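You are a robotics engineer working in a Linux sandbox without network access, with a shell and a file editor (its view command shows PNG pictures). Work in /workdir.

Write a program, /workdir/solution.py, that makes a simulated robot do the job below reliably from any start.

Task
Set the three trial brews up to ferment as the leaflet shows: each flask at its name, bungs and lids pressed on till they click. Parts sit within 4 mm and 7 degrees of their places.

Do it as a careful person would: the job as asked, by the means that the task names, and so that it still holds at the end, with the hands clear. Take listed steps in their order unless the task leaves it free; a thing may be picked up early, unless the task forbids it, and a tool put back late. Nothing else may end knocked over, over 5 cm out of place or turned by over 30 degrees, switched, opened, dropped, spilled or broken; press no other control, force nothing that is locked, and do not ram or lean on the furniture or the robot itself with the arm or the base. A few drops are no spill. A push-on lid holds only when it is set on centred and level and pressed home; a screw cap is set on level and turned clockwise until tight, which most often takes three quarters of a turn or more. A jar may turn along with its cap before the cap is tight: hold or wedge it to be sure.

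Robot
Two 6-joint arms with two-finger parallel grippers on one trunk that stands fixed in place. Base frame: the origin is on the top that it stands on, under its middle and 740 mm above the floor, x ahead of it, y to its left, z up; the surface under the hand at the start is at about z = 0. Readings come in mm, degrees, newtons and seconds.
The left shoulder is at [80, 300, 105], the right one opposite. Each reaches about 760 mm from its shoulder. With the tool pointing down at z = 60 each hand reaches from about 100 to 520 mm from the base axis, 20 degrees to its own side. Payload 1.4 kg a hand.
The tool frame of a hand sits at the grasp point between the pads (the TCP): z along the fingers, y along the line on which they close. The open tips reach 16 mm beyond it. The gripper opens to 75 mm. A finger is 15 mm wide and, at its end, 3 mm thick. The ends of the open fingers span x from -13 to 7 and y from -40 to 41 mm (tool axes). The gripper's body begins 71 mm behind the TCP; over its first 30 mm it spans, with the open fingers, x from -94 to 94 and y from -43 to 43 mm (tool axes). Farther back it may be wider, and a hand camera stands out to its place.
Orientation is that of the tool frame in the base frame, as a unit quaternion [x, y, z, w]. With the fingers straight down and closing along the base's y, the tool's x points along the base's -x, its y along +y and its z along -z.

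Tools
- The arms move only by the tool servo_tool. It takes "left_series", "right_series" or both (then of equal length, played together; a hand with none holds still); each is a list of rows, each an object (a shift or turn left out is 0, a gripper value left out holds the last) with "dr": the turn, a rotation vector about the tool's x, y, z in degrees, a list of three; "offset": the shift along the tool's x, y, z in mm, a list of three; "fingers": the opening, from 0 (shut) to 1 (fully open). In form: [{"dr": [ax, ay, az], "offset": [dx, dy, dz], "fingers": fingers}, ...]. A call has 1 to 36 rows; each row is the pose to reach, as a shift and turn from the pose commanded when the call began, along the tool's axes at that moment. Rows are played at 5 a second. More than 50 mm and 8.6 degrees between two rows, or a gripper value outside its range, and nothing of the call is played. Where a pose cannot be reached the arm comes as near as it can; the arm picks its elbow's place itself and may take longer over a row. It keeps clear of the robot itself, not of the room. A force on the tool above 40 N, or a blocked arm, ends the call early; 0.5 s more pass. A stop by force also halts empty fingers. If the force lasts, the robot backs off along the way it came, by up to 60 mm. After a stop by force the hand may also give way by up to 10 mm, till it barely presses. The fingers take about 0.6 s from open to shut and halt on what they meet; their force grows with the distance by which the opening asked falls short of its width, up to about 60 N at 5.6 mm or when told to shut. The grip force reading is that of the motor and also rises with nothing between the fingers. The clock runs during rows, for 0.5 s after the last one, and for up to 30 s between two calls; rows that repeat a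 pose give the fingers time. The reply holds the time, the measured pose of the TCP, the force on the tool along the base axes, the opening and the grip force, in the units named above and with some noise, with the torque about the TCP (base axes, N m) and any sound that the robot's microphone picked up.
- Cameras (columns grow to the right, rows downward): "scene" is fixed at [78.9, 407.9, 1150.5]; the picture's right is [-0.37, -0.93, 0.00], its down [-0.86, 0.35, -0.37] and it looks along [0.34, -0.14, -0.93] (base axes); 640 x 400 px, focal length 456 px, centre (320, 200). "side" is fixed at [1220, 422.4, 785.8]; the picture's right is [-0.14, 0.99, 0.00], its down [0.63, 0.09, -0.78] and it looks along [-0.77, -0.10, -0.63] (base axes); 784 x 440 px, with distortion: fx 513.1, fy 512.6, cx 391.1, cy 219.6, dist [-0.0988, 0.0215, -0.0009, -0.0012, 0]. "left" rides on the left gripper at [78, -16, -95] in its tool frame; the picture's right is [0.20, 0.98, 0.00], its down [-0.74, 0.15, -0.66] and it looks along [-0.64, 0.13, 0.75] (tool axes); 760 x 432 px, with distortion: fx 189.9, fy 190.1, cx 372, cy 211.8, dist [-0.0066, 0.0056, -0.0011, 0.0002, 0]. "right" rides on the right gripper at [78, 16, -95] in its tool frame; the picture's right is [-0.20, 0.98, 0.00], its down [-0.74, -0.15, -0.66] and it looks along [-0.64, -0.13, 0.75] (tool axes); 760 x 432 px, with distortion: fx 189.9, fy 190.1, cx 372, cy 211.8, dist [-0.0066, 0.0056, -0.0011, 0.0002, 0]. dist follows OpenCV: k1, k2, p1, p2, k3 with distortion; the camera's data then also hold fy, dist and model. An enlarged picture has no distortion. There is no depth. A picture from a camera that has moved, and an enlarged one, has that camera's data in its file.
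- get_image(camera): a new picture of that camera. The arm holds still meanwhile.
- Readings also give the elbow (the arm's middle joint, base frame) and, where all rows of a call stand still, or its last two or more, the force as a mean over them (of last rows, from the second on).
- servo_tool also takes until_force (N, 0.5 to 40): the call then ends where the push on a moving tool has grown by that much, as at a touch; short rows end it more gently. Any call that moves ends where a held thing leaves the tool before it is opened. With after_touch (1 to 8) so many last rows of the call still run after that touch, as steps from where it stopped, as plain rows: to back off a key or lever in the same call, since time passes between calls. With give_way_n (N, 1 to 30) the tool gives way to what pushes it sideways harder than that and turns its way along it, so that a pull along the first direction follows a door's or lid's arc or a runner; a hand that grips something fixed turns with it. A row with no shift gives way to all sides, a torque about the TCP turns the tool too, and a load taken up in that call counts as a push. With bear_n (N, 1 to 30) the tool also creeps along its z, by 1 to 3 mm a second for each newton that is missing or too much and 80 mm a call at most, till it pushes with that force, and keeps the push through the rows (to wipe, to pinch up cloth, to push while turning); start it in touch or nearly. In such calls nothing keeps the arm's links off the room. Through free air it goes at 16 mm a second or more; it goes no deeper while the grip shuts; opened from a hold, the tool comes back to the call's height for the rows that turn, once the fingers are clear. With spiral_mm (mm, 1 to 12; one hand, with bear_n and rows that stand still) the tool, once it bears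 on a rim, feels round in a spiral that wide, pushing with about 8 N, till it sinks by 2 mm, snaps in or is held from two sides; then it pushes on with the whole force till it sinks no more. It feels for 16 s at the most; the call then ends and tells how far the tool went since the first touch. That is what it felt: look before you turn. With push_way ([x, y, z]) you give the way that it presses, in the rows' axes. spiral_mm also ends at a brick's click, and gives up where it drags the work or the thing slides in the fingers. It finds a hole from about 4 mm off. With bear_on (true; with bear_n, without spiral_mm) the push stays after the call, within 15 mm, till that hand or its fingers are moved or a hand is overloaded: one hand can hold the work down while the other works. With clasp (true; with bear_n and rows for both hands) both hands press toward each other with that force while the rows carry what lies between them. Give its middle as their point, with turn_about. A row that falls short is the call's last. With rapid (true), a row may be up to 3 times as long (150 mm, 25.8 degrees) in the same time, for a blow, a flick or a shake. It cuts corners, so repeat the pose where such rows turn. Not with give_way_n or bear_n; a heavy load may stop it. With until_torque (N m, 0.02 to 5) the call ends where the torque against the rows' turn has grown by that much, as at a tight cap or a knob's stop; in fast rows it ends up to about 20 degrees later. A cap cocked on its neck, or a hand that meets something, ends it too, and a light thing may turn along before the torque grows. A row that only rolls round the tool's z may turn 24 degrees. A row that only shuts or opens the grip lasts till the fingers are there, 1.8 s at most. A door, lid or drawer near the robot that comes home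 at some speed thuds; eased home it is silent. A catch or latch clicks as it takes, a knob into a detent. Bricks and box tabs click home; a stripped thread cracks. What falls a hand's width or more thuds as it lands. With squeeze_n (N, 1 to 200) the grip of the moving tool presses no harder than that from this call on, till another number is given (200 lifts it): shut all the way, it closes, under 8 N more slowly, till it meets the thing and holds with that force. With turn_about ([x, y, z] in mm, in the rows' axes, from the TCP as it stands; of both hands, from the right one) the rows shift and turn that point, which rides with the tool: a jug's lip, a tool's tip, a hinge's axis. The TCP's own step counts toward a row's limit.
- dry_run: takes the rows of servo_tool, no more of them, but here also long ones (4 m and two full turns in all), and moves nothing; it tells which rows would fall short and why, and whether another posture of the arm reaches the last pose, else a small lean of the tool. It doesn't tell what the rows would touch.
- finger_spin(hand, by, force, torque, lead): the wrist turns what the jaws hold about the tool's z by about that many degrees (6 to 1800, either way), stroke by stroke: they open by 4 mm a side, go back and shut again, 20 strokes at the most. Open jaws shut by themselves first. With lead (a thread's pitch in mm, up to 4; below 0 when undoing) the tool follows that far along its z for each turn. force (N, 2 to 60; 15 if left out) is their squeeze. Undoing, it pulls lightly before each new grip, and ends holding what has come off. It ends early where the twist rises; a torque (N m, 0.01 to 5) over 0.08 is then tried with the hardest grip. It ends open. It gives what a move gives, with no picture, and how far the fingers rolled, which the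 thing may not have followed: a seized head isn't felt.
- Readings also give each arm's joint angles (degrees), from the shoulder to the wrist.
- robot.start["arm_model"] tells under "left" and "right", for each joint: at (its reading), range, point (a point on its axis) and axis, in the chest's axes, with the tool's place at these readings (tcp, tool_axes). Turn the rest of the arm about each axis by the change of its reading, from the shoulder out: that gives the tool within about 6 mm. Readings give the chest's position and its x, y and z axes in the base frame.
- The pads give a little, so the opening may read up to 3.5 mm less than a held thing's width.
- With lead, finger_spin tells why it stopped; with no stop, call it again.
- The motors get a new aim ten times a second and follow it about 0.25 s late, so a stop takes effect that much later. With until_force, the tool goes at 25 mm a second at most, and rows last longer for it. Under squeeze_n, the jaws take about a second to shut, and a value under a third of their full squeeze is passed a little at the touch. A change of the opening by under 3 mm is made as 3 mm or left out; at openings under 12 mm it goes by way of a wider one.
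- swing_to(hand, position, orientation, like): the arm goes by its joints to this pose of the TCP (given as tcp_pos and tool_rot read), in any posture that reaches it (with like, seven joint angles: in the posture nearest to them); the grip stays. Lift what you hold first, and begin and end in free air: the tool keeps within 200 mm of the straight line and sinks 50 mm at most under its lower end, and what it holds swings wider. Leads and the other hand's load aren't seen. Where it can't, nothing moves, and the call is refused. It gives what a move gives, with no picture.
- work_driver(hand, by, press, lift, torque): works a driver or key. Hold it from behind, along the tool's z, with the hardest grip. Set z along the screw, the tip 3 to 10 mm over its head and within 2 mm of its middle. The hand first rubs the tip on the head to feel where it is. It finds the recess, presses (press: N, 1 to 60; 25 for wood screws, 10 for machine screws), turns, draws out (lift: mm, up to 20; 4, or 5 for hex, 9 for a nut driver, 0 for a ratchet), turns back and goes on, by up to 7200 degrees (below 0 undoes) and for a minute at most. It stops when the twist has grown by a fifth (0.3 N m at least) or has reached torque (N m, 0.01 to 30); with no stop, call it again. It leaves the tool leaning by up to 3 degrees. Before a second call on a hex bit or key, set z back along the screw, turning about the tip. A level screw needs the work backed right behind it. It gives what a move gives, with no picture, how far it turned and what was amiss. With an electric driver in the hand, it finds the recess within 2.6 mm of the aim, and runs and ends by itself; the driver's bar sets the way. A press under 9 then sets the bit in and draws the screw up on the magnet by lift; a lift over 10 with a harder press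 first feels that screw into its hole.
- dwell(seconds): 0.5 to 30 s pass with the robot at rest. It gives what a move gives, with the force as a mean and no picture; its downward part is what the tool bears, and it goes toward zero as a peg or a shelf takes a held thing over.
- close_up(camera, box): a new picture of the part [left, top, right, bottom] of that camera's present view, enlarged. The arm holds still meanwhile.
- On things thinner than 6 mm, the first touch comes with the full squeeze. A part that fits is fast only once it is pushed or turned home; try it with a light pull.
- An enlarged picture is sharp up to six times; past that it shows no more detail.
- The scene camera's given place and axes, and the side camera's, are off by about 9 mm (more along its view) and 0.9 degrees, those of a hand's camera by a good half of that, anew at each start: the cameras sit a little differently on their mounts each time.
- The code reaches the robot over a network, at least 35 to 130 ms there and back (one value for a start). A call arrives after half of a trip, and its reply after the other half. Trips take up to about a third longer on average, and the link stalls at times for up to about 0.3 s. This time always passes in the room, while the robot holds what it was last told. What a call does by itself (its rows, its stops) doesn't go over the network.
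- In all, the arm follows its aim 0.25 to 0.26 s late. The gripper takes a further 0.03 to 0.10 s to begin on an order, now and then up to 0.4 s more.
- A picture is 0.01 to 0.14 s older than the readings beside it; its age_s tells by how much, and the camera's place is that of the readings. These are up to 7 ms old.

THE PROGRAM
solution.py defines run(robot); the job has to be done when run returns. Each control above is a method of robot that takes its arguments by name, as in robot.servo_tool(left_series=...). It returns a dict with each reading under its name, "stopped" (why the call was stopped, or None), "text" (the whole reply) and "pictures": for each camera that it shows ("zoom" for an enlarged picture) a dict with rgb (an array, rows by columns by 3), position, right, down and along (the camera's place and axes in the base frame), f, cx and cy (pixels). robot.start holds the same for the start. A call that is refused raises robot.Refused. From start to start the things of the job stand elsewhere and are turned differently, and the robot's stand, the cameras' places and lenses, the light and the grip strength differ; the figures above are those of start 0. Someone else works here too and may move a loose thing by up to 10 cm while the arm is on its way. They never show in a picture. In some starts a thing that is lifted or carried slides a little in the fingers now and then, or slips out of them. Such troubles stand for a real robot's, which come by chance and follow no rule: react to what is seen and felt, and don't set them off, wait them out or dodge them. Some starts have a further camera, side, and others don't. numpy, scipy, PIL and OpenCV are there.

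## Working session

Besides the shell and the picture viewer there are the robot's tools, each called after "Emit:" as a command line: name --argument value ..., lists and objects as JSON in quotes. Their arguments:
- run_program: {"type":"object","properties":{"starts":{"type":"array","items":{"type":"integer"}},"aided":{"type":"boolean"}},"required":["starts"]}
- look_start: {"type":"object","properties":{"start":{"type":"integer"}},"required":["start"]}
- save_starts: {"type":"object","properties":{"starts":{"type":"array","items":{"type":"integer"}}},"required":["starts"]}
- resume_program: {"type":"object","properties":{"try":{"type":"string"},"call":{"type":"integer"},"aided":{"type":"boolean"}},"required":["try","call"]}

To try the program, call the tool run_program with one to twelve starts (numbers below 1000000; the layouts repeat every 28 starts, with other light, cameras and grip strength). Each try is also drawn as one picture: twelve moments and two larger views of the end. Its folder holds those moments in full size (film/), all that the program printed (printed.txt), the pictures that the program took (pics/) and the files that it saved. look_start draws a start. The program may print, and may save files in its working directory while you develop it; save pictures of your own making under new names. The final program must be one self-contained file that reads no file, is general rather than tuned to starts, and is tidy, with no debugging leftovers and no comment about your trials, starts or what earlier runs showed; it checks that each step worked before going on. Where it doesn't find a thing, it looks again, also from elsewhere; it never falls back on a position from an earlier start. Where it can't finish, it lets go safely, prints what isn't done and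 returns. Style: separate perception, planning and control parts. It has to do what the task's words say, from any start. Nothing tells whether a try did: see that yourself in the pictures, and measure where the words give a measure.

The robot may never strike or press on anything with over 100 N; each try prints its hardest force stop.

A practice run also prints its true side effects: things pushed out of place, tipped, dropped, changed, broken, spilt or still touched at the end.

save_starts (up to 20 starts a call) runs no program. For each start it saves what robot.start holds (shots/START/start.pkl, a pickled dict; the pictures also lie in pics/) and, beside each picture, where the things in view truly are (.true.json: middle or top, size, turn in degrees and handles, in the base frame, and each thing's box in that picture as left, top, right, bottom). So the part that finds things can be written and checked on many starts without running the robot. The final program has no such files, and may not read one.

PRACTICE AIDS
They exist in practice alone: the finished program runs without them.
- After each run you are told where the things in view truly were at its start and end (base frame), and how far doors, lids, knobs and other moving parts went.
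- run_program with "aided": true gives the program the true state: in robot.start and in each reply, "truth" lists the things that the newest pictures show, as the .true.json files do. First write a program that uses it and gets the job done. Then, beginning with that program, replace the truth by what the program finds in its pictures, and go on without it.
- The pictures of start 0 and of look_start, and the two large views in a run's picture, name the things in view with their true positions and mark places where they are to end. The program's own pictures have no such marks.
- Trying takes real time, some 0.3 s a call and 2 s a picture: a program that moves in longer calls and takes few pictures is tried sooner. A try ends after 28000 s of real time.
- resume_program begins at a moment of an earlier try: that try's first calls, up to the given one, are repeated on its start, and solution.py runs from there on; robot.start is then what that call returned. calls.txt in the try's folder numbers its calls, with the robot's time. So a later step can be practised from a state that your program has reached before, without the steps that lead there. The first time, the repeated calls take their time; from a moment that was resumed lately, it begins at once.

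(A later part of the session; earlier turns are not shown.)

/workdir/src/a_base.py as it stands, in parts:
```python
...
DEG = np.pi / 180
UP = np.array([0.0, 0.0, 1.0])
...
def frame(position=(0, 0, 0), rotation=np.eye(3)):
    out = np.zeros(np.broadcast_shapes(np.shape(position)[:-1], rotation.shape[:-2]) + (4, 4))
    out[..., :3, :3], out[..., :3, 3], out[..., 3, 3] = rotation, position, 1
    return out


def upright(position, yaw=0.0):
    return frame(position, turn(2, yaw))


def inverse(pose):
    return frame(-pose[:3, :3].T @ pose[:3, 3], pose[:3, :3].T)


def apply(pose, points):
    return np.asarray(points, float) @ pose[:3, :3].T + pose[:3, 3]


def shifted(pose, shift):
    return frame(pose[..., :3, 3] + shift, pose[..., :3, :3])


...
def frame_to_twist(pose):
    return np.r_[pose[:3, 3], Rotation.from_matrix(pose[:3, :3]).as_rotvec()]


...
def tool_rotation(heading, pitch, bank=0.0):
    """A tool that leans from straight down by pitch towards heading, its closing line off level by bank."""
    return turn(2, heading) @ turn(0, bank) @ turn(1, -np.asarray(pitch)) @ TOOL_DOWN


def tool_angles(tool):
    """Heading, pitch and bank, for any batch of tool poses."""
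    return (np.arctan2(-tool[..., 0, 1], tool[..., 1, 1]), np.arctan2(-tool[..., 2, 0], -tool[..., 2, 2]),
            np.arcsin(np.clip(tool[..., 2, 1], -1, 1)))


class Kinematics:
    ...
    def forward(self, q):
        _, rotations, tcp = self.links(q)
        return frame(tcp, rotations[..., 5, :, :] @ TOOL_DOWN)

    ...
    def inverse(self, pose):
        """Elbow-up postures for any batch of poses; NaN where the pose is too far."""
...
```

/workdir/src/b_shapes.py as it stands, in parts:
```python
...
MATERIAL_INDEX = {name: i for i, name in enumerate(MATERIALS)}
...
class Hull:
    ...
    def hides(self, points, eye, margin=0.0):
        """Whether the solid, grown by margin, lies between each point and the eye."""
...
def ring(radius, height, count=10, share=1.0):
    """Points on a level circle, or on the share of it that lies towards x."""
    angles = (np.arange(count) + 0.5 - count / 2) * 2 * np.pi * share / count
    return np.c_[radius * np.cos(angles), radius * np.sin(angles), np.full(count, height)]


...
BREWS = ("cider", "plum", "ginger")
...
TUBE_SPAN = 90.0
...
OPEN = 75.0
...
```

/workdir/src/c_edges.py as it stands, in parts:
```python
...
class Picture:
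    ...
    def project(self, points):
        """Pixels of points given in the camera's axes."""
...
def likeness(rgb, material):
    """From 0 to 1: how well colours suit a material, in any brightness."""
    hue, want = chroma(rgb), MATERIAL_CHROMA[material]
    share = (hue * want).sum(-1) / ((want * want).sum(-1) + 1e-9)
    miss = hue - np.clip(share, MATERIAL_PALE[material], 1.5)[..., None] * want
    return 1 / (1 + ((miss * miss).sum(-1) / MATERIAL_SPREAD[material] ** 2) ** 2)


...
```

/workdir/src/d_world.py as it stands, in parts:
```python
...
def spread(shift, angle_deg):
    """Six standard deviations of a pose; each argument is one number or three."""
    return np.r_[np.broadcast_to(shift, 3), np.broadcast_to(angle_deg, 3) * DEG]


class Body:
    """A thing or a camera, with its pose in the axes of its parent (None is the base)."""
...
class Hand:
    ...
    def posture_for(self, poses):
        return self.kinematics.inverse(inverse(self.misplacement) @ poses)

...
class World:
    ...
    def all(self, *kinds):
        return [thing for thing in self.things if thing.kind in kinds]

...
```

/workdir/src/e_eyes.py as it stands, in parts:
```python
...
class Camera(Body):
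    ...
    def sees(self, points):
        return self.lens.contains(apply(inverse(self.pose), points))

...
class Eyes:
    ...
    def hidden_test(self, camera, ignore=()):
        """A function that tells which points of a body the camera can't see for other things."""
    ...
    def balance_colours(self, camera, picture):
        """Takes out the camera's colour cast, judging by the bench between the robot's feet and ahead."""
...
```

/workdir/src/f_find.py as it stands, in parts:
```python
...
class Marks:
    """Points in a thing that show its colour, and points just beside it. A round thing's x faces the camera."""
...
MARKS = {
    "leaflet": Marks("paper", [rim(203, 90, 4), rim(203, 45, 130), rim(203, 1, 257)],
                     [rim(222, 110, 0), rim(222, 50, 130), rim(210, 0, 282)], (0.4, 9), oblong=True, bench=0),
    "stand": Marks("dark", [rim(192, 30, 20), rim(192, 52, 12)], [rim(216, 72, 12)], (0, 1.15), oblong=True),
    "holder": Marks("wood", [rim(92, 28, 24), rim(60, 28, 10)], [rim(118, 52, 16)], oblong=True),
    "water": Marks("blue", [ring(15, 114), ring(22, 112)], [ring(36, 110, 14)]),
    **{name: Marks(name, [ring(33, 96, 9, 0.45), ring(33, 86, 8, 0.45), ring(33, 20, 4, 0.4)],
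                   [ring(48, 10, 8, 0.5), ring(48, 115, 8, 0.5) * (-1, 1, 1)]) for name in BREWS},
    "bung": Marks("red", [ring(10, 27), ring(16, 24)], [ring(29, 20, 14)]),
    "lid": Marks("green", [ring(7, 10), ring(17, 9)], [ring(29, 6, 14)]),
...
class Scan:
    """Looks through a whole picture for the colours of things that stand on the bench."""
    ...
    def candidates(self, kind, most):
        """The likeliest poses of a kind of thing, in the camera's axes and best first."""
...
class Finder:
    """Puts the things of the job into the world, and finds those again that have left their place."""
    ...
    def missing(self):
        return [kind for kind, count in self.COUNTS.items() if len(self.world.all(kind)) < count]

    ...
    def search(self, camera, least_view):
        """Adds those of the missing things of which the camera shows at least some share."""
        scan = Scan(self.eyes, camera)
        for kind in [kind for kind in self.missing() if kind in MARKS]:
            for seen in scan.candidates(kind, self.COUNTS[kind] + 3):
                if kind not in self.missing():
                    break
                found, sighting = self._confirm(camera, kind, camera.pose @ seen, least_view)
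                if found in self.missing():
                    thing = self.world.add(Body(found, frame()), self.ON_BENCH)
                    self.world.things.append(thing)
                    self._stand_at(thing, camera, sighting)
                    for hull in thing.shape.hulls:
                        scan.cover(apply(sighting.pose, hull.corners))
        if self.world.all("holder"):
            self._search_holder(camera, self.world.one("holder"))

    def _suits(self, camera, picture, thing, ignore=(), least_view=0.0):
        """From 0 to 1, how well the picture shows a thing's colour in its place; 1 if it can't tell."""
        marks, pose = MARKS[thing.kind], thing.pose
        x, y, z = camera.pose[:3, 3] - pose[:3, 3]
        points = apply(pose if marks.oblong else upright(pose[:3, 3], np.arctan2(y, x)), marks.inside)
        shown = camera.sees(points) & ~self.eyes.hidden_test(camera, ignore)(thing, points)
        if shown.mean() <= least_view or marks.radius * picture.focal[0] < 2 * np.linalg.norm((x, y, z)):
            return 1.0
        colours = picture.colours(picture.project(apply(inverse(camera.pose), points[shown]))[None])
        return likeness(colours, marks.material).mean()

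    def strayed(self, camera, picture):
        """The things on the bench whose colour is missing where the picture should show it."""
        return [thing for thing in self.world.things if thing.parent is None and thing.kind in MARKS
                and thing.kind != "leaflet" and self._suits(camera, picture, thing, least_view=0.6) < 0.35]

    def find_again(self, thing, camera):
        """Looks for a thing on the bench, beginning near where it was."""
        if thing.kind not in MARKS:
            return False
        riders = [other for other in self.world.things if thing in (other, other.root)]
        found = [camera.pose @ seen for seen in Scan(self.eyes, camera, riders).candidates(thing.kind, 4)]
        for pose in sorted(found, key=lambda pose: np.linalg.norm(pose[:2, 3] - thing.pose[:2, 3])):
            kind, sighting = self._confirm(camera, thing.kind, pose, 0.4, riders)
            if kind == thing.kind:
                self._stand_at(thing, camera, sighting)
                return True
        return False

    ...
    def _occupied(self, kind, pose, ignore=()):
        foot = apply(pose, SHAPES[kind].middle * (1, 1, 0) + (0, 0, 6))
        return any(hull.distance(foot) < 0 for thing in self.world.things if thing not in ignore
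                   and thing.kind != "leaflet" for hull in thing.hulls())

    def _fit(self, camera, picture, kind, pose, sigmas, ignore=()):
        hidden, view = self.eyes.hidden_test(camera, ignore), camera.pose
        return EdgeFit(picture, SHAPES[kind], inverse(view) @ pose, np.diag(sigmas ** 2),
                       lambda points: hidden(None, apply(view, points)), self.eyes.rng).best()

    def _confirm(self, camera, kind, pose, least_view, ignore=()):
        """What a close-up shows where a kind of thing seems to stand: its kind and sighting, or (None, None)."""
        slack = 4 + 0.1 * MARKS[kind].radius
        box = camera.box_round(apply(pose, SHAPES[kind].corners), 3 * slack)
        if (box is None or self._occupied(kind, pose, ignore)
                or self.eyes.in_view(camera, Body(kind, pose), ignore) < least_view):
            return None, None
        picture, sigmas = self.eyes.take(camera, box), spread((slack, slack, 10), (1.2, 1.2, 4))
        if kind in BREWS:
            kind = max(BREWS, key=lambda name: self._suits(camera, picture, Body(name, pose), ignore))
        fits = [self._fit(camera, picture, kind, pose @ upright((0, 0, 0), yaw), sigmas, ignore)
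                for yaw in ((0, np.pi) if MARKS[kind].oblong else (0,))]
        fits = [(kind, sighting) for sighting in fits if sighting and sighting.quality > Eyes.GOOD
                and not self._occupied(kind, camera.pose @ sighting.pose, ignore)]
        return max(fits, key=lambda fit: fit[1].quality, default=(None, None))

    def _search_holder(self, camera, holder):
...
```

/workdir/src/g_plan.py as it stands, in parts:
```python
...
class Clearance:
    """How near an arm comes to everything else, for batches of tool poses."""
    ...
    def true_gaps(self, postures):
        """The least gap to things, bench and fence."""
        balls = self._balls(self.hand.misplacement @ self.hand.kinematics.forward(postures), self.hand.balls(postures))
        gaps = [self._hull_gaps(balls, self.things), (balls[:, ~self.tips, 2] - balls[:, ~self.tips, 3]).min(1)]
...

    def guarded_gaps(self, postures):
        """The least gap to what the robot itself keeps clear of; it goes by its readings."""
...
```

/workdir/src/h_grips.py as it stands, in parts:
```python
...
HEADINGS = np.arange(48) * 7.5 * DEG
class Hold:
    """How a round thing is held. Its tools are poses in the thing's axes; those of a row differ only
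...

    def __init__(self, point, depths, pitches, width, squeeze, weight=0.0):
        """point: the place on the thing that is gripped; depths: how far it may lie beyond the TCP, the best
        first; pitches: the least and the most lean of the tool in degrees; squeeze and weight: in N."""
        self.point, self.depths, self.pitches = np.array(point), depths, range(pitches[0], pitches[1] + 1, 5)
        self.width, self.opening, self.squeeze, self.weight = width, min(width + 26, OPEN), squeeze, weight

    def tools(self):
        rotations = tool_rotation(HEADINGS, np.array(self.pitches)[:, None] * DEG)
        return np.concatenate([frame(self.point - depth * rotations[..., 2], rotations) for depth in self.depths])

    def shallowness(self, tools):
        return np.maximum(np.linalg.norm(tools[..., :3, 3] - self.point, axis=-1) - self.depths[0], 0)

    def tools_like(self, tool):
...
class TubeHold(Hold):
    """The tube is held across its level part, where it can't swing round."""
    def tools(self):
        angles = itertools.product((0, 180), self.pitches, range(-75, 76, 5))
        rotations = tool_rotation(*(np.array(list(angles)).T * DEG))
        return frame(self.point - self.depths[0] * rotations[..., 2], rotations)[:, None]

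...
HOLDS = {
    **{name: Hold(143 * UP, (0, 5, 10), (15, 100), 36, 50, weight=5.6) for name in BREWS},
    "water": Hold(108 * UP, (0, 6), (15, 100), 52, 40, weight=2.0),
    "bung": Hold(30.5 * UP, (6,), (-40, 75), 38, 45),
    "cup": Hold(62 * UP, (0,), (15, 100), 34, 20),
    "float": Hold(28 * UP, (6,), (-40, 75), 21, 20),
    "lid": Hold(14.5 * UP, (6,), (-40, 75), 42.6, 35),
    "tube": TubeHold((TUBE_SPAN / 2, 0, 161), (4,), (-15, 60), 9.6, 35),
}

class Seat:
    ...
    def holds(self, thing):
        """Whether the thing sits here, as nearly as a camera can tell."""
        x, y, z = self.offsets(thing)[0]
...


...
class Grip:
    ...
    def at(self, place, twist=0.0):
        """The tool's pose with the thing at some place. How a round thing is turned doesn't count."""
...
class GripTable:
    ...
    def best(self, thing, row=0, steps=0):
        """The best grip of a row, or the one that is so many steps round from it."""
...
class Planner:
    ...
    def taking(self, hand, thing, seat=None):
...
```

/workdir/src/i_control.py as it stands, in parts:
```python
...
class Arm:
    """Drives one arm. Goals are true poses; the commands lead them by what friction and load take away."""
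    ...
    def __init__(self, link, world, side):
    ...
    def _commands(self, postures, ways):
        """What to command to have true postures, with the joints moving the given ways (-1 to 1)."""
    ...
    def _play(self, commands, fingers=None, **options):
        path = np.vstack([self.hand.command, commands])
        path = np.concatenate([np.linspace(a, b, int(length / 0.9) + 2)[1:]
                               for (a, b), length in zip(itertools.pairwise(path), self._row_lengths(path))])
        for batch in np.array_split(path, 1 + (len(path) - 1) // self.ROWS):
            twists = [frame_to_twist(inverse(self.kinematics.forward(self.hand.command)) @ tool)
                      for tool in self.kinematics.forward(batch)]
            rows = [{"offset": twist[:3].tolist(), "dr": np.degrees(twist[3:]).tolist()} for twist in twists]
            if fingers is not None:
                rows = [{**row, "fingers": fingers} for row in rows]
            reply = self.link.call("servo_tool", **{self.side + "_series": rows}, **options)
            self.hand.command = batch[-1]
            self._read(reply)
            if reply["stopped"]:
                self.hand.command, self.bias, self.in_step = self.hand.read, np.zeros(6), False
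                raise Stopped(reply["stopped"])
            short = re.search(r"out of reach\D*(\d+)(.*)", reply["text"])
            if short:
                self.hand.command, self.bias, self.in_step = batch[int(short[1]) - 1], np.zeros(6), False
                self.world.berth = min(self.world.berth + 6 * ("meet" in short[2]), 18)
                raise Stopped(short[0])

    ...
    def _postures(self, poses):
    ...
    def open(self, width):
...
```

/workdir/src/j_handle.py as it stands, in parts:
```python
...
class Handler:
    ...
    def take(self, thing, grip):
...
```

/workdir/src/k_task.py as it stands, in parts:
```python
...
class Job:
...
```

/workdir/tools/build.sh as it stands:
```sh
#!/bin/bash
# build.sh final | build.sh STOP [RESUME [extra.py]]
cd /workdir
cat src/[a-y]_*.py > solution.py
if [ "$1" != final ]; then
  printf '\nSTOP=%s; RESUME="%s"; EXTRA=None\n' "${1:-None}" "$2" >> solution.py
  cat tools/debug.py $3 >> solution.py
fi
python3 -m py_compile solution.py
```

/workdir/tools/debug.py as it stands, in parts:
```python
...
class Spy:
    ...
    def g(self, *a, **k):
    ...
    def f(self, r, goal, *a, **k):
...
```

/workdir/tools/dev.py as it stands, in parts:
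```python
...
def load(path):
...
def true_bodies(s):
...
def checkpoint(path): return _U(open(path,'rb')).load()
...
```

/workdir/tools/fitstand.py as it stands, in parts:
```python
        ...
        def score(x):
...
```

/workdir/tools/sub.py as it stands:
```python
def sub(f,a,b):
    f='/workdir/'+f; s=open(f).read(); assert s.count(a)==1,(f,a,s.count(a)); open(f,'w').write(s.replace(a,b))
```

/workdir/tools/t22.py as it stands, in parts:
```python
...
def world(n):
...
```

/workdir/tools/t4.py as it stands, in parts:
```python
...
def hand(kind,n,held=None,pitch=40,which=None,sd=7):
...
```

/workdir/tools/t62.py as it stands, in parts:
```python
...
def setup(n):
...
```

```bash
cd /workdir; python3 - <<'E'
exec(open('tools/sub.py').read())
sub('src/f_find.py','''    **{name: Marks(name, [ring(33, 96, 9, 0.45), ring(33, 86, 8, 0.45), ring(33, 20, 4, 0.4)],
                   [ring(48, 10, 8, 0.5), ring(48, 115, 8, 0.5) * (-1, 1, 1)]) for name in BREWS},
''','''    **{name: Marks(name, [ring(34, 98, 7, 0.4), ring(34, 88, 7, 0.4), ring(7, 152, 6)],
                   [ring(48, 10, 8, 0.5), ring(48, 115, 8, 0.5) * (-1, 1, 1)], (0.4 * (name != "plum"), 9), bench=0.9)
       for name in BREWS},
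''')
sub('src/f_find.py','''        for kind in [kind for kind in self.missing() if kind in MARKS]:
            for seen in scan.candidates(kind, self.COUNTS[kind] + 3):
                if kind not in self.missing():
                    break
''','''        for kind in filter(self._wanted, self.COUNTS):
            for seen in scan.candidates(kind, self.COUNTS[kind] + 3):
                if not self._wanted(kind):
                    break
''')
sub('src/f_find.py','''    def _suits(self, camera, picture, thing, ignore=(), least_view=0.0):
        """From 0 to 1, how well the picture shows a thing's colour in its place; 1 if it can't tell."""
        marks, pose = MARKS[thing.kind], thing.pose
        x, y, z = camera.pose[:3, 3] - pose[:3, 3]
        points = apply(pose if marks.oblong else upright(pose[:3, 3], np.arctan2(y, x)), marks.inside)
        shown = camera.sees(points) & ~self.eyes.hidden_test(camera, ignore)(thing, points)
        if shown.mean() <= least_view or marks.radius * picture.focal[0] < 2 * np.linalg.norm((x, y, z)):
            return 1.0
        colours = picture.colours(picture.project(apply(inverse(camera.pose), points[shown]))[None])
        return likeness(colours, marks.material).mean()

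    def strayed(self, camera, picture):
        """The things on the bench whose colour is missing where the picture should show it."""
        return [thing for thing in self.world.things if thing.parent is None and thing.kind in MARKS
                and thing.kind != "leaflet" and self._suits(camera, picture, thing, least_view=0.6) < 0.35]
''','''    def _wanted(self, kind):
        """Whether to look for a kind's colour. From above, any flask may be as pale as the ginger beer."""
        return kind in MARKS and bool({kind, *BREWS * (kind == "ginger")} & set(self.missing()))

    def _colours(self, camera, picture, points, thing=None, ignore=()):
        """The colours of those points of a thing that nothing else hides."""
        shown = camera.sees(points) & ~self.eyes.hidden_test(camera, ignore)(thing, points)
        return picture.colours(picture.project(apply(inverse(camera.pose), points))[None])[0, shown]

    def _brew(self, camera, picture, pose, ignore):
        """What a flask holds. Glass and label are as pale as ginger beer, so that is the one with no strong colour."""
        points = apply(pose, np.vstack([ring(r, z, 20) for r in (8, 20, 30) for z in range(15, 125, 5)]))
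        colours = self._colours(camera, picture, points, ignore=ignore)
        counts = {name: np.sum(likeness(colours, MATERIAL_INDEX[name]) > 0.6) for name in BREWS}
        counts["ginger"] = 0.04 * len(colours)
        return max(counts, key=counts.get)

    def _faded(self, camera, picture, thing):
        """Whether a thing's colour is missing where the picture should show it."""
        marks, pose = MARKS[thing.kind], thing.pose
        x, y, z = camera.pose[:3, 3] - pose[:3, 3]
        points = apply(pose if marks.oblong else upright(pose[:3, 3], np.arctan2(y, x)), marks.inside)
        colours = self._colours(camera, picture, points, thing)
        return (len(colours) > 0.6 * len(points) and marks.radius * picture.focal[0] > 2 * np.linalg.norm((x, y, z))
                and likeness(colours, marks.material).mean() < 0.35)

    def strayed(self, camera, picture):
        """The things on the bench that seem to have left their places."""
        return [thing for thing in self.world.things if thing.parent is None and thing.kind in MARKS
                and thing.kind != "leaflet" and self._faded(camera, picture, thing)]
''')
sub('src/f_find.py','''            kind = max(BREWS, key=lambda name: self._suits(camera, picture, Body(name, pose), ignore))
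''','''            kind = self._brew(camera, picture, pose, ignore)
''')
sub('src/f_find.py','''                and not self._occupied(kind, camera.pose @ sighting.pose, ignore)]
''','''                and not self._occupied(kind, camera.pose @ sighting.pose, ignore)
                and (kind not in BREWS or kind == self._brew(camera, picture, camera.pose @ sighting.pose, ignore))]
''')
sub('src/f_find.py','''        found = [camera.pose @ seen for seen in Scan(self.eyes, camera, riders).candidates(thing.kind, 4)]
''','''        scan, looks = Scan(self.eyes, camera, riders), {thing.kind, "ginger" if thing.kind in BREWS else thing.kind}
        found = [camera.pose @ seen for kind in looks for seen in scan.candidates(kind, 4)]
''')
E
python3 tools/t62.py; cat > tools/t63.py <<'E'
exec(open('/workdir/tools/t62.py').read().split("if __name__")[0])
import collections
R=collections.defaultdict(list)
for n in range(28):
    rb,W,E=setup(n); F=Finder(E); B=true_bodies(n)
    for cam in E.fixed:
        E.balance_colours(cam,E.take(cam)); pic=E.take(cam); W.things=[]
        things=[Body(k,T) for k,T in B]
        for t in things:
            if t.kind not in BREWS: continue
            W.things=[]
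            fit=F._fit(cam,pic,t.kind,t.pose,spread((14,14,10),(1.2,1.2,4)))
            if not fit or fit.quality<.42: continue
            pose=cam.pose@fit.pose
            for sh in ((0,0,0),(12,0,0),(0,-12,0)):
                P=shifted(pose,sh); points=apply(P,np.vstack([ring(r,z,20) for r in (8,20,30) for z in range(15,125,5)])); c=F._colours(cam,pic,points)
                if len(c)<.3*len(points): continue
                R[cam.kind,t.kind,any(sh)].append([np.mean(likeness(c,MATERIAL_INDEX[m])>.6) for m in BREWS[:2]])
for k,v in sorted(R.items()): v=np.array(v); print(k,len(v),v.min(0),v.max(0))
E
python3 tools/t63.py
```

```text
 0 | ci: c16 - - - -       | pl: p17 - -           | gi: g20 c7 - - -      
 1 | ci: c4 - - - -        | pl: p4 - - -          | gi: g4 c10 - - -      
 2 | ci: c26 - - - -       | pl: p26 - - - p34     | gi: g28 c27 - - -     
 3 | ci: - - - - -         | pl: p6 -              | gi: g4 - - - c14      
 4 | ci: c15 - - - -       | pl: p18 - - -         | gi: g17 - c14 - -     
 5 | ci: c6 - - - -        | pl: p8 - - - -        | gi: g5 - c12 - -      
 6 | ci: c7 - - - -        | pl: p4 - - - -        | gi: g8 c6 - - -       
 7 | ci: c13 - - - -       | pl: p16 - -           | gi: g8 c2 p6 - -      
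 8 | ci: c9 - - - -        | pl: p7 - - -          | gi: g7 c18 - c41 -    
 9 | ci: c35 - - - -       | pl: p38 - - - -       | gi: g40 c19 - - -     
10 | ci: c6 - - - -        | pl: p7 - - -          | gi: g7 c6 - - -       
11 | ci: c30 - - - -       | pl: p24 -             | gi: g27 c40 - - -     
12 | ci: c3 - - - -        | pl: p3 - -            | gi: - g4 c18 - -      
13 | ci: c8 - - - -        | pl: p10 - -           | gi: g7 c19 - - -      
14 | ci: c18 - - - -       | pl: p18 -             | gi: g20 c42 - - c18   
15 | ci: c16 - - - -       | pl: p17 - - - -       | gi: g15 c23 - - -     
16 | ci: c24 - - - -       | pl: p21 - p30         | gi: g21 c33 - - -     
17 | ci: c15 - - - -       | pl: p18 -             | gi: g17 c16 - c44 -   
18 | ci: c19 - - - -       | pl: p16 - - - -       | gi: g17 c23 - - -     
19 | ci: c14 - - - -       | pl: p17 - p41 - -     | gi: g17 c24 - - -     
20 | ci: c18 - - - -       | pl: p19 - - -         | gi: g19 c19 - c37 -   
21 | ci: c10 - - - -       | pl: p16 - - - p38     | gi: g14 c17 - - -     
22 | ci: c5 - - - -        | pl: p6 - - - -        | gi: g9 c11 - - -      
23 | ci: c11 - - - -       | pl: p14 p42 - -       | gi: g16 c3 - - -      
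24 | ci: c20 - - - -       | pl: p20 - p42         | gi: g19 c27 - - -     
25 | ci: c19 - - - -       | pl: p16 - - - -       | gi: g18 c14 - - -     
26 | ci: c19 - - - -       | pl: p21 -             | gi: g19 c28 - c30 -   
27 | ci: c18 - - - -       | pl: p22 - - p38 -     | gi: g16 c7 - - -      
('scene', 'cider', False) 28 [0.13 0.  ] [0.26 0.  ]
('scene', 'cider', True) 56 [0.11 0.  ] [0.28 0.  ]
('scene', 'ginger', False) 28 [0. 0.] [0. 0.]
('scene', 'ginger', True) 56 [0. 0.] [0. 0.]
('scene', 'plum', False) 28 [0.   0.08] [0.   0.23]
('scene', 'plum', True) 56 [0.   0.07] [0.   0.22]
('side', 'cider', False) 23 [0. 0.] [0.44 0.  ]
('side', 'cider', True) 45 [0. 0.] [0.46 0.  ]
('side', 'ginger', False) 25 [0. 0.] [0. 0.]
('side', 'ginger', True) 50 [0. 0.] [0. 0.]
('side', 'plum', False) 21 [0.   0.14] [0.   0.35]
('side', 'plum', True) 45 [0. 0.] [0.   0.32]
```

```bash
cd /workdir; python3 - <<'E'
exec(open('tools/sub.py').read())
sub('src/f_find.py','''        counts["ginger"] = 0.04 * len(colours)
        return max(counts, key=counts.get)
''','''        counts["ginger"] = 0.04 * len(colours)
        return max(counts, key=counts.get) if len(colours) > 0.3 * len(points) else None
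''')
sub('src/f_find.py','''            kind = self._brew(camera, picture, pose, ignore)
''','''            kind = self._brew(camera, picture, pose, ignore)
            if kind is None:
                return None, None
''')
E
grep -n "checkpoint" runs/050_start3/log.txt | tail -4; cut -c1-170 runs/050_start3/log.txt | grep -v round | tail -60
```

```text
445:== checkpoint 399 placed 7 real 633 wait 581
498:== checkpoint 447 placed 8 real 705 wait 648
547:== checkpoint 490 placed 9 real 765 wait 702
590:== checkpoint 528 placed 10 real 814 wait 746
  [499] come_in miss [-0.5  1.5 -0.1] z 33.0
  [500] left float 75/76 at [187.2 182.    0.5] tilt 0.1
  [501] come_in miss [-0.9  0.4 -0.6] z 32.5
  [502] left float 72/75 at [187.  181.8   0.4] tilt 0.1
  [503] shut 19.6 15.9
  [504] left float 89/89 at [17.6  0.6 26.3] tilt 0.2 w 19.6
  [505] glide miss [-0.6 -1.4 -1.5] z 60.3
  [506] left float 93/93 at [17.8  0.5 25.9] tilt 0.3 w 19.6
 [506 t613] put L on cup
  leaving 0.96 h2/p40
  [512] scene cup 73/73 off [-1.9  0.5 68.7] tilt [ 0.9 -0.1] w 19.2
  [513] side cup 78/78, float 92/92 off [-2.8  0.6 68.9] tilt [ 0.7 -0.1] w 19.2
  [514] left cup 70/69, float 82/80 off [-2.9  0.3 68.8] tilt [0.6 0.4] w 19.2
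  [515] come_in miss [-0.6  0.  -1.4] z 281.1
  [516] left cup 77/77, float 77/81 off [-0.3  0.6 61.2] tilt [0.5 0.3] w 19.2
  [516 t623] _lower L on cup h2/p40
   [517] glide miss [-0.4 -1.  -0.1] z 272.5
   [518] left cup 81/81, float 79/75 off [ 0.2 -0.5 52.5] tilt [0.3 0.1] w 19.2
   [519] glide miss [-0.5 -0.5  0. ] z 264.7
   [520] left cup 75/75, float 59/67 off [-0.3  0.3 44.7] tilt [0.3 0.1] w 19.2
   [521] glide miss [-0.2  0.6 -0.2] z 256.4
   [522] left cup 75/75, float 63/71 off [ 1.1  0.3 37.4] tilt [-4.5  0.2] w 19.2
  [522 t630] _let_go L on cup h2/p40
   [523] bear 0.0 [433.4 329.9 256. ] F [-0.4, 0.0, -1.8]
  true [('stand', [403, 304, 12], -132, 0), ('flask', [434, 330, 86], -153, 0), ('float', [435, 331, 203], -151, 0), ('k cup', [435, 330, 195], 0, 0), (' bung', [434, 330
 [524 t633] confirm L float on cup
  [525] glide miss [ 1.1 -0.9 -2. ] z 289.3
 [525 t636] park L 1.22
 [527] scene cup 62/62 at [ 0.2 -0.   6. ] tilt 0.3
 float seen True
== checkpoint 528 placed 10 real 814 wait 746
[528 t640] place float:ci
 chose None 0.46 [130.2 247.4]
 [528 t640] park L 1.22
 [528 t640] take R float h143/p50
  [535] right float 82/82 at [132.5 245.1   0.3] tilt 0.1
  [536] glide miss [-0.8 -2.7 -3.6] z 38.8
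  !! 537 ["right hand out of reach, approached as far as the arm can: row 5 (row 5: the arm would meet the robot's body; short by 4.0 mm and 0.0 degrees)"]
  FAIL come_in out of reach, approached as far as the arm can: row 5 (row 5: the arm would meet the robot's body; short by 4.0 mm and 0.0 degrees)
[537 t658] recover out of reach, approached as far as the arm can: row 5 (row 5: the arm would meet the robot's body; short by 4.0 mm and 0.0 degrees)
 [538] glide miss [ 6.6 -3.8 -3.4] z 51.9
[539 t662] place float:ci
 FAIL choose no arm can bring the float to its place
[539 t662] recover no arm can bring the float to its place
[539 t662] place float:ci
 FAIL choose no arm can bring the float to its place
[539 t662] recover no arm can bring the float to its place
[539 t662] place float:ci
 FAIL choose no arm can bring the float to its place
[539 t662] recover no arm can bring the float to its place
[539 t662] place float:ci
 FAIL choose no arm can bring the float to its place
[539 t662] recover no arm can bring the float to its place
[539 t662] place float:ci
 FAIL choose no arm can bring the float to its place
[539 t662] recover no arm can bring the float to its place
[539 t662] place float:ci
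 FAIL choose no arm can bring the float to its place
[539 t662] park L 1.22
[539 t662] park R 1.22
```

```bash
cd /workdir; cat > tools/t64.py <<'E'
exec(open('/workdir/tools/dev.py').read())
R='runs/050_start3'; J=checkpoint(R+'/ck_528.pkl'); W=J.world; H=W.hands['right']; K=H.kinematics
M=[m for m in pickle.load(open(R+'/moves.pkl','rb')) if 530<m['n']<540 and m['side']=='right']
print(np.degrees(H.errors)); print(frame_to_twist(H.misplacement))
fl=[f for f in W.all('float') if f.parent is None][0]
W.hands['left'].read=[m for m in pickle.load(open(R+'/moves.pkl','rb')) if m['n']<535 and m['side']=='left'][-1]['read']
C=Clearance(W,H,47,close=(fl,),alone=True)
for m in M:
    print(m['n'],m['by'],'cmd tcp',K.forward(m['cmds'][-1])[:3,3],'read',K.forward(m['read'])[:3,3],'gap at cmds',C.guarded_gaps(m['cmds']+H.errors[0])[-4:])
T=J.planner.taking(H,fl); r=T.score.max(1).argmax(); g=T.best(fl,r); q=H.posture_for(g.at(fl.pose)); print(T.score.max(),np.degrees(tool_angles(g.at(fl.pose))),g.at(fl.pose)[:3,3],C.guarded_gaps(q[None]),C.true_gaps(q[None]))
A=J.handlers[H].arm; c=A._commands([q],[np.zeros(6)]); print(K.forward(c[0])[:3,3],K.forward(q-H.errors[0])[:3,3],C.guarded_gaps(c+H.errors[0]))
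for i,p in enumerate(HOLDS['float'].pitches):
    if T.score[i].max()>0: print(p,[(int(np.degrees(h)),round(float(s),2)) for h,s in zip(T.heading[i],T.score[i]) if s>0])
E
python3 tools/t64.py; grep -n "^53[4-9]" runs/050_start3/calls.txt | cut -c1-300
```

```text
[[ 0.    0.43  0.13 -0.65 -1.5   2.54]
 [-0.02 -0.02 -0.02 -0.28 -0.46 -0.49]
 [-0.14 -0.15 -0.14 -0.1  -0.02 -0.03]
 [-0.    0.    0.01  0.03  0.01  0.01]]
[-4.24  3.7   0.34 -0.   -0.01  0.  ]
531 follow_postures cmd tcp [154.55 177.   107.58] read [157.41 173.75 105.71] gap at cmds [40. 40. 40. 40.]
533 follow_postures cmd tcp [159.45 216.09  60.98] read [158.73 213.8   60.61] gap at cmds [28.36 31.68 36.96 35.62]
536 follow_postures cmd tcp [138.98 231.58  41.57] read [138.74 227.37  44.1 ] gap at cmds [19.4  17.6  16.52 16.16]
538 follow_postures cmd tcp [161.87 212.93  71.13] read [162.91 208.87  57.59] gap at cmds [37.62 40.   40.   40.  ]
0.4001650928321283 [142.94  50.03  -0.03] [133.9  244.58  32.19] [11.9] [13.36]
[133.5  240.67  42.92] [133.19 238.29  37.35] [12.36]
50 [(127, 0.2), (135, 0.31), (142, 0.4)]
534:534 653.9 s get_image
535:535 654.4 s close_up
536:536 656.6 s servo_tool
537:537 658.3 s servo_tool
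538:538 660.8 s servo_tool
539:539 661.6 s swing_to
```

```bash
cd /workdir; sed -i 's/close=(fl,),alone=True/close=(fl,),alone=False/' tools/t64.py; python3 tools/t64.py | tail -7; grep -l dry_run tools/*.py
```

```text
531 follow_postures cmd tcp [154.55 177.   107.58] read [157.41 173.75 105.71] gap at cmds [40. 40. 40. 40.]
533 follow_postures cmd tcp [159.45 216.09  60.98] read [158.73 213.8   60.61] gap at cmds [28.36 31.68 36.96 35.62]
536 follow_postures cmd tcp [138.98 231.58  41.57] read [138.74 227.37  44.1 ] gap at cmds [19.4  17.6  16.52 16.16]
538 follow_postures cmd tcp [161.87 212.93  71.13] read [162.91 208.87  57.59] gap at cmds [37.62 40.   40.   40.  ]
0.4001650928321283 [142.94  50.03  -0.03] [133.9  244.58  32.19] [11.9] [13.36]
[133.5  240.67  42.92] [133.19 238.29  37.35] [11.3]
50 [(127, 0.2), (135, 0.31), (142, 0.4)]
tools/x42.py
tools/x43.py
tools/x44.py
tools/x50.py
```

```bash
cd /workdir; cat tools/x50.py; ls tools/t5*.py; head -30 tools/t53.py 2>/dev/null
```

```text
def dry(arm, poses):
    base = inverse(arm.kinematics.forward(arm.hand.command))
    rows = [{"offset": t[:3].tolist(), "dr": np.degrees(t[3:]).tolist()} for t in (frame_to_twist(base @ p) for p in poses)]
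    return SPY.r.dry_run(**{arm.side + '_series': rows})
def work(job):
    job.wake(); rng = np.random.default_rng(1); out = []; W = job.world
    for side in ('left', 'right'):
      H = job.handlers[W.hands[side]]; O = job.handlers[W.hands['right' if side == 'left' else 'left']]
      O.park(90 * DEG); H.park(-20 * DEG); H.arm.open(47)
      arm = H.arm; k = arm.kinematics; n = 0; hand = H.hand
      hand.errors[:] = 0; hand.foot.local = frame(k.base)
      C = Clearance(W, hand, 47, alone=True); C.tips[:] = False
      while n < 300:
        xy = np.array([(131, 245), (134, 234), (122, 216), (155, 279), (60, 175), (-12, 200), (150, 300)][rng.integers(7)]) + rng.uniform(-6, 6, 2)
        h, p, b = rng.uniform(0, 360) * DEG, rng.uniform(-50, 60) * DEG, rng.choice([0, 1]) * rng.uniform(-35, 35) * DEG
        Z = np.arange(70, 20, -8.); P = np.array([frame((*xy, z + 4), tool_rotation(h, p, b)) for z in [160, 120, *Z]])
        Q = k.inverse(P)
        if not (k.room(Q[1:]) > 2 * DEG).all(): continue
        tg, gg = C.true_gaps(Q[2:]), C.guarded_gaps(Q[2:])
        if tg.min() < 3 or gg.min() > 10: continue
        first = frame((260, 100, 220), tool_rotation(h, p, b))
        try: t = dry(arm, [first, *P])['text']
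        except SPY.Refused as e: t = 'refused ' + str(e)
        out.append((side, P, t, tg, gg, W.hands['right' if side == 'left' else 'left'].read.copy())); n += 1
    pickle.dump(out, open('dry.pkl', 'wb')); raise SystemExit
Job.work = work; Job.leave = lambda s: None
tools/t5.py
tools/t50.py
tools/t51.py
tools/t52.py
tools/t53.py
tools/t54.py
tools/t55.py
tools/t56.py
tools/t57.py
exec(open('/workdir/tools/dev.py').read())
D=pickle.load(open('runs/049_start3/dry.pkl','rb'))
W=World(); rows=[]
for s,P,t,tg,gg,o in D:
    m=re.search(r'fall short: row ([\d, ]+)',t); bad=[int(x) for x in re.findall(r'\d+',m[1])] if m else []
    ok=10 not in bad or 'another posture' in t
    hand=W.hands[s]; C=Clearance(W,hand,47,alone=True); pts=apply(P[-1],C.tool[:,:3]); r=C.tool[:,3]
    box,cyl=keep_out(W.hands['left'].kinematics)
    gb=box.distance(pts)-r; gc=cyl.distance(pts)-r
    rows.append((s=='left',ok,gg[-1],gb.min(),gc.min(),*(pts[gb.argmin()]-(60,300,0)),*C.tool[gb.argmin(),:3],*(pts[gc.argmin()]-(60,300,0)),*C.tool[gc.argmin(),:3]))
R=np.array(rows); np.set_printoptions(precision=0)
front=R[:,5]>35
for name,m in (('front ok',front&(R[:,1]==1)),('front bad',front&(R[:,1]==0))):
    print(name,m.sum()); X=R[m]; X=X[np.argsort(X[:,2])]
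    print(X[:12] if 'ok' in name else X[-16:])
```

```bash
cd /workdir; cat > tools/x60.py <<'E'
def dry(arm, poses, fingers=None):
    base = inverse(arm.kinematics.forward(arm.hand.command))
    rows = [{"offset": t[:3].tolist(), "dr": np.degrees(t[3:]).tolist(), **({'fingers': fingers} if fingers is not None else {})} for t in (frame_to_twist(base @ p) for p in poses)]
    return SPY.r.dry_run(**{arm.side + '_series': rows})['text']
def probe(self, goal, start):
    K = self.kinematics; end = self._postures(goal); c = self._commands([end], [np.zeros(6)])[0]; P = K.forward(c)
    print('cmd', P[:3, 3], np.degrees(tool_angles(P)), np.degrees(c), 'opening', self.hand.opening)
    for f in (None, 0.45, 0.3):
        for d in ((0, 0, 0), (0, 0, -6), (-5, 0, 0), (5, 0, 0), (10, 0, 0), (0, 0, 8), (0, -10, 0), (0, 10, 0)):
            t = dry(self, [shifted(P, d)], f); print(f, d, t[:200].replace('\n', ' ') if 'short' in t else 'ok')
    raise SystemExit
Arm.come_in = probe; Job.leave = lambda s: None
E
tools/build.sh None /workdir/runs/050_start3/ck_528.pkl tools/x60.py
```

```text
(no output)
```

Emit:
resume_program --try "runs/050_start3" --call 528

```text
start 3: the program ran to its end; ended at 658 s after 32 calls; force stops 0; side effects: none; picture: runs/054_start3/film.png
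truly, at the start (base frame, mm): flask stand middle [403.0, 304.0, 12.0], turned -132.0 degrees; cider flask middle [598.0, 512.0, 78.0], turned -131.0 degrees; plum wine flask middle [778.0, 423.0, 78.0], turned -121.0 degrees; ginger beer flask middle [702.0, 560.0, 78.0], turned -157.0 degrees; catch jar middle [603.0, 233.0, 58.0], turned -141.0 degrees; airlock cup middle [389.0, 55.0, 52.0], turned -125.0 degrees; airlock float middle [188.0, 180.0, 15.0], turned -149.0 degrees; airlock cup middle [349.0, -3.0, 52.0], turned -125.0 degrees; airlock float middle [131.0, 245.0, 15.0], turned -123.0 degrees; blow-off tube middle [345.0, -91.0, 88.0], turned 145.0 degrees; bored bung middle [255.0, 80.0, 14.0], turned -149.0 degrees; bored bung middle [205.0, 19.0, 14.0], turned -136.0 degrees; bored bung middle [118.0, -38.0, 14.0], turned -137.0 degrees; airlock lid middle [58.0, 96.0, 6.0], turned -126.0 degrees; airlock lid middle [126.0, 59.0, 6.0], turned -144.0 degrees; airlock holder middle [346.0, -7.0, 35.0], turned -125.0 degrees
truly, at the end (base frame, mm): flask stand middle [403.0, 304.0, 12.0], turned -132.0 degrees; cider flask middle [503.0, 407.0, 86.0], turned -154.0 degrees; plum wine flask middle [434.0, 330.0, 86.0], turned -153.0 degrees; ginger beer flask middle [364.0, 254.0, 86.0], turned -179.0 degrees; catch jar middle [301.0, 185.0, 66.0], turned -157.0 degrees; airlock cup middle [502.0, 407.0, 196.0], turned -77.0 degrees; airlock float middle [435.0, 331.0, 203.0], turned -151.0 degrees; airlock cup middle [435.0, 330.0, 195.0], turned 0.0 degrees; airlock float middle [131.0, 245.0, 15.0], turned -123.0 degrees; blow-off tube middle [344.0, -91.0, 88.0], turned 145.0 degrees; bored bung middle [364.0, 254.0, 161.0], turned -89.0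 degrees; bored bung middle [434.0, 330.0, 161.0], turned -63.0 degrees; bored bung middle [502.0, 408.0, 162.0], turned -48.0 degrees; airlock lid middle [58.0, 96.0, 6.0], turned -126.0 degrees; airlock lid middle [126.0, 59.0, 6.0], turned -144.0 degrees; airlock holder middle [346.0, -6.0, 35.0], turned -125.0 degrees
1.5 237.   37.6] [141.6  52.8   2.3] [ 71.6  50.1 -28.8 -43.8  49.2  58.4] opening 47.0
None (0, 0, 0) right hand would fall short: row 1 (row 1: the arm would meet the robot's body; short by 5.0 mm and 0.0 degrees; no clear posture reaches the last pose from here)
None (0, 0, -6) ok
None (-5, 0, 0) right hand would fall short: row 1 (row 1: the arm would meet the robot's body; short by 10.0 mm and 1.0 degrees; no clear posture reaches the last pose from here)
None (5, 0, 0) ok
None (10, 0, 0) ok
None (0, 0, 8) right hand would fall short: row 1 (row 1: the arm would meet the robot's body; short by 5.0 mm and 0.0 degrees; no clear posture reaches the last pose from here)
None (0, -10, 0) ok
None (0, 10, 0) right hand would fall short: row 1 (row 1: the arm would meet the robot's body; short by 9.0 mm and 0.0 degrees; no clear posture reaches the last pose from here)
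0.45 (0, 0, 0) right hand would fall short: row 1 (row 1: the arm would meet the robot's body; short by 5.0 mm and 0.0 degrees; no clear posture reaches the last pose from here)
0.45 (0, 0, -6) ok
0.45 (-5, 0, 0) right hand would fall short: row 1 (row 1: the arm would meet the robot's body; short by 10.0 mm and 1.0 degrees; no clear posture reaches the last pose from here)
0.45 (5, 0, 0) ok
0.45 (10, 0, 0) ok
0.45 (0, 0, 8) right hand would fall short: row 1 (row 1: the arm would meet the robot's body; short by 5.0 mm and 0.0 degrees; no clear posture reaches the last pose from here)
0.45 (0, -10, 0) ok
0.45 (0, 10, 0) right hand would fall short: row 1 (row 1: the arm would meet the robot's body; short by 9.0 mm and 0.0 degrees; no clear posture reaches the last pose from here)
0.3 (0, 0, 0) right hand would fall short: row 1 (row 1: the arm would meet the robot's body; short by 5.0 mm and 0.0 degrees; no clear posture reaches the last pose from here)
0.3 (0, 0, -6) ok
0.3 (-5, 0, 0) right hand would fall short: row 1 (row 1: the arm would meet the robot's body; short by 10.0 mm and 1.0 degrees; no clear posture reaches the last pose from here)
0.3 (5, 0, 0) ok
0.3 (10, 0, 0) ok
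0.3 (0, 0, 8) right hand would fall short: row 1 (row 1: the arm would meet the robot's body; short by 5.0 mm and 0.0 degrees; no clear posture reaches the last pose from here)
0.3 (0, -10, 0) ok
0.3 (0, 10, 0) right hand would fall short: row 1 (row 1: the arm would meet the robot's body; short by 9.0 mm and 0.0 degrees; no clear posture reaches the last pose from here)
placed 0 calls 536 sim 656 real 533 wait 11 []
```

```bash
cd /workdir; python3 - <<'E'
exec(open('tools/sub.py').read())
sub('src/h_grips.py','''    def __init__(self, point, depths, pitches, width, squeeze, weight=0.0):
        """point: the place on the thing that is gripped; depths: how far it may lie beyond the TCP, the best
        first; pitches: the least and the most lean of the tool in degrees; squeeze and weight: in N."""
        self.point, self.depths, self.pitches = np.array(point), depths, range(pitches[0], pitches[1] + 1, 5)
        self.width, self.opening, self.squeeze, self.weight = width, min(width + 26, OPEN), squeeze, weight

    def tools(self):
        rotations = tool_rotation(HEADINGS, np.array(self.pitches)[:, None] * DEG)
        return np.concatenate([frame(self.point - depth * rotations[..., 2], rotations) for depth in self.depths])

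    def shallowness(self, tools):
        return np.maximum(np.linalg.norm(tools[..., :3, 3] - self.point, axis=-1) - self.depths[0], 0)
''','''    def __init__(self, point, depth, pitches, width, squeeze, setbacks=(), weight=0.0):
        """point: the place on the thing that is gripped; depth: how far it lies beyond the TCP; pitches: the
        least and the most lean of the tool in degrees; setbacks: how far a level tool may stay back
        where room or reach are short; squeeze and weight: in N."""
        self.point, self.depth, self.pitches = np.array(point), depth, range(pitches[0], pitches[1] + 1, 5)
        self.width, self.opening, self.squeeze = width, min(width + 26, OPEN), squeeze
        self.setbacks, self.weight = (0, *setbacks), weight

    def tools(self):
        rotations = tool_rotation(HEADINGS, np.array(self.pitches)[:, None] * DEG)
        return np.concatenate([frame(self.point - rotations[..., 2] * (self.depth + setback * (1 - UP)), rotations)
                               for setback in self.setbacks])

    def shallowness(self, tools):
        return np.maximum(np.linalg.norm(tools[..., :3, 3] - self.point, axis=-1) - self.depth, 0)
''')
sub('src/h_grips.py','self.point - self.depths[0] * rotations[..., 2], rotations)[:, None]','self.point - self.depth * rotations[..., 2], rotations)[:, None]')
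sub('src/h_grips.py','''    **{name: Hold(143 * UP, (0, 5, 10), (15, 100), 36, 50, weight=5.6) for name in BREWS},
    "water": Hold(108 * UP, (0, 6), (15, 100), 52, 40, weight=2.0),
    "bung": Hold(30.5 * UP, (6,), (-40, 75), 38, 45),
    "cup": Hold(62 * UP, (0,), (15, 100), 34, 20),
    "float": Hold(28 * UP, (6,), (-40, 75), 21, 20),
    "lid": Hold(14.5 * UP, (6,), (-40, 75), 42.6, 35),
    "tube": TubeHold((TUBE_SPAN / 2, 0, 161), (4,), (-15, 60), 9.6, 35),
''','''    **{name: Hold(143 * UP, 0, (15, 100), 36, 50, setbacks=(5, 10), weight=5.6) for name in BREWS},
    "water": Hold(108 * UP, 0, (15, 100), 52, 40, setbacks=(6,), weight=2.0),
    "bung": Hold(30.5 * UP, 6, (-40, 75), 38, 45),
    "cup": Hold(62 * UP, 0, (15, 100), 34, 20),
    "float": Hold(28 * UP, 6, (-40, 75), 21, 20, setbacks=(4, 8)),
    "lid": Hold(14.5 * UP, 6, (-40, 75), 42.6, 35),
    "tube": TubeHold((TUBE_SPAN / 2, 0, 161), 4, (-15, 60), 9.6, 35),
''')
sub('src/i_control.py','self.world.berth = min(self.world.berth + 6 * ("meet" in short[2]), 18)','self.world.berth += 4 * ("meet" in short[2])')
E
cut -c1-130 runs/050_start12/log.txt | grep -v round | awk '/place bung:ci/,/checkpoint/' | tail -62
```

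```text
[388 t464] place bung:ci
 chose ('bung', 'cider') 1.19 [222.4  12.4]
 [388 t464] park R 1.22
 [388 t464] take L bung h-59/p35
  [394] left bung 84/84 at [221.7  12.4   0.2] tilt 0.0
  [395] glide miss [-0.9  1.1  0.2] z 49.1
  [396] come_in miss [-1.2  1.   0.5] z 36.1
  [397] left bung 75/74 at [221.9  12.2   0.2] tilt 0.0
  [398] come_in miss [-0.6  0.5 -0.1] z 35.6
  [399] left bung 74/75 at [221.9  12.2   0.2] tilt 0.0
  [400] shut 26.3 44.7
  [401] left bung 60/61 at [16.8  0.1 32.8] tilt 0.6 w 26.3
  [402] glide miss [ 0.5  2.2 -2.4] z 64.4
  [403] left bung 61/61 at [16.7  0.1 33. ] tilt 0.4 w 26.2
 [403 t484] put L on cider
  leaving 0.87 h4/p35
  [409] scene cider 77/77 off [-3.5  0.8 38.6] tilt [ 0.7 -0.1] w 26.0
  [410] side cider 64/64, bung 71/69 off [-4.6  1.  39. ] tilt [ 0.7 -0.1] w 26.0
  [411] left cider 63/63, bung 62/64 off [-4.3  1.1 39.1] tilt [ 0.6 -0.1] w 26.0
  [412] come_in miss [-1.2  0.8 -3.3] z 210.1
  [413] left cider 61/61, bung 78/79 off [-2.7  1.5 27.7] tilt [ 0.4 -0.1] w 33.9
  [414] come_in miss [-0.9 -0.3 -1. ] z 206.6
  [415] left cider 62/62, bung 80/80 off [-2.5 -0.  23.6] tilt [0.5 0.4] w 34.2
  [416] come_in miss [0.6 0.4 0.1] z 206.1
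  [417] left cider 61/61, bung 81/81 off [-1.   0.4 23.5] tilt [ 0.3 -0.1] w 34.2
  [417 t502] _lower L on cider h4/p35
   [418] glide miss [-0.5  0.5  2. ] z 197.2
   [419] left cider 59/59, bung 77/78 off [-1.6  0.4 14.4] tilt [-0.1  0. ] w 34.2
   [421] bear -8.4 [523.5 329.7 183.4] F [-1.6, 0.0, 1.1]
   [422] left cider 58/58, bung 86/86 off [-1.  -0.1  1. ] tilt [ 1.6 -0.1] w 34.2
  [422 t507] _fasten L on cider 
   [423] bear -11.2 [523.7 330.  182.5] F [1.9, -0.2, 12.3]
   [424] left cider 57/57, bung 85/84 off [0.1 0.  0.2] tilt [-0.   0.1] w 34.2
   [425] bear 0.0 [523.4 331.9 182.1] F [-4.9, 0.0, -3.2]
   [426] glide miss [ 0.2 -0.1 -1.2] z 183.4
   [427] left cider 53/53, bung 82/82 off [-0.9  0.7  1.2] tilt [0.4 0.1] w 34.2
   [429] bear -11.2 [523.2 330.5 183. ] F [-0.1, -0.1, 11.4]
   [430] left cider 53/52, bung 80/80 off [-1.   0.6  0.5] tilt [0.5 0.1] w 34.2
   [431] bear 0.0 [523.2 329.3 182.4] F [-2.5, 0.0, -2.1]
   [432] glide miss [ 0.8  0.1 -2.1] z 182.7
   [433] left cider 59/59, bung 82/82 off [-0.3  0.4  0.4] tilt [0.2 0.3] w 34.2
   !! 434 ['heard: snap']
   [434] glide miss [-0.3  3.3 -1.8] z 184.1
   [435] left cider 55/56, bung 92/90 off [-2.4  1.9  1.9] tilt [ 0.9 -0.3] w 34.2
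  [435 t528] _let_go L on cider h-18/p35
   [436] bear 0.0 [522.4 334.4 184.1] F [0.7, 0.2, 0.1]
  true [('flask', [534, 332, 86], -143, 0), (' bung', [532, 333, 162], -128, 3)]
 [437 t532] confirm L bung on cider
  [438] glide miss [ 0.   0.7 -1.6] z 220.5
  [439] left cider 57/57, bung 91/92 at [  1.1  -1.5 140.3] tilt 2.6
== checkpoint 439 placed 7 real 725 wait 669
```

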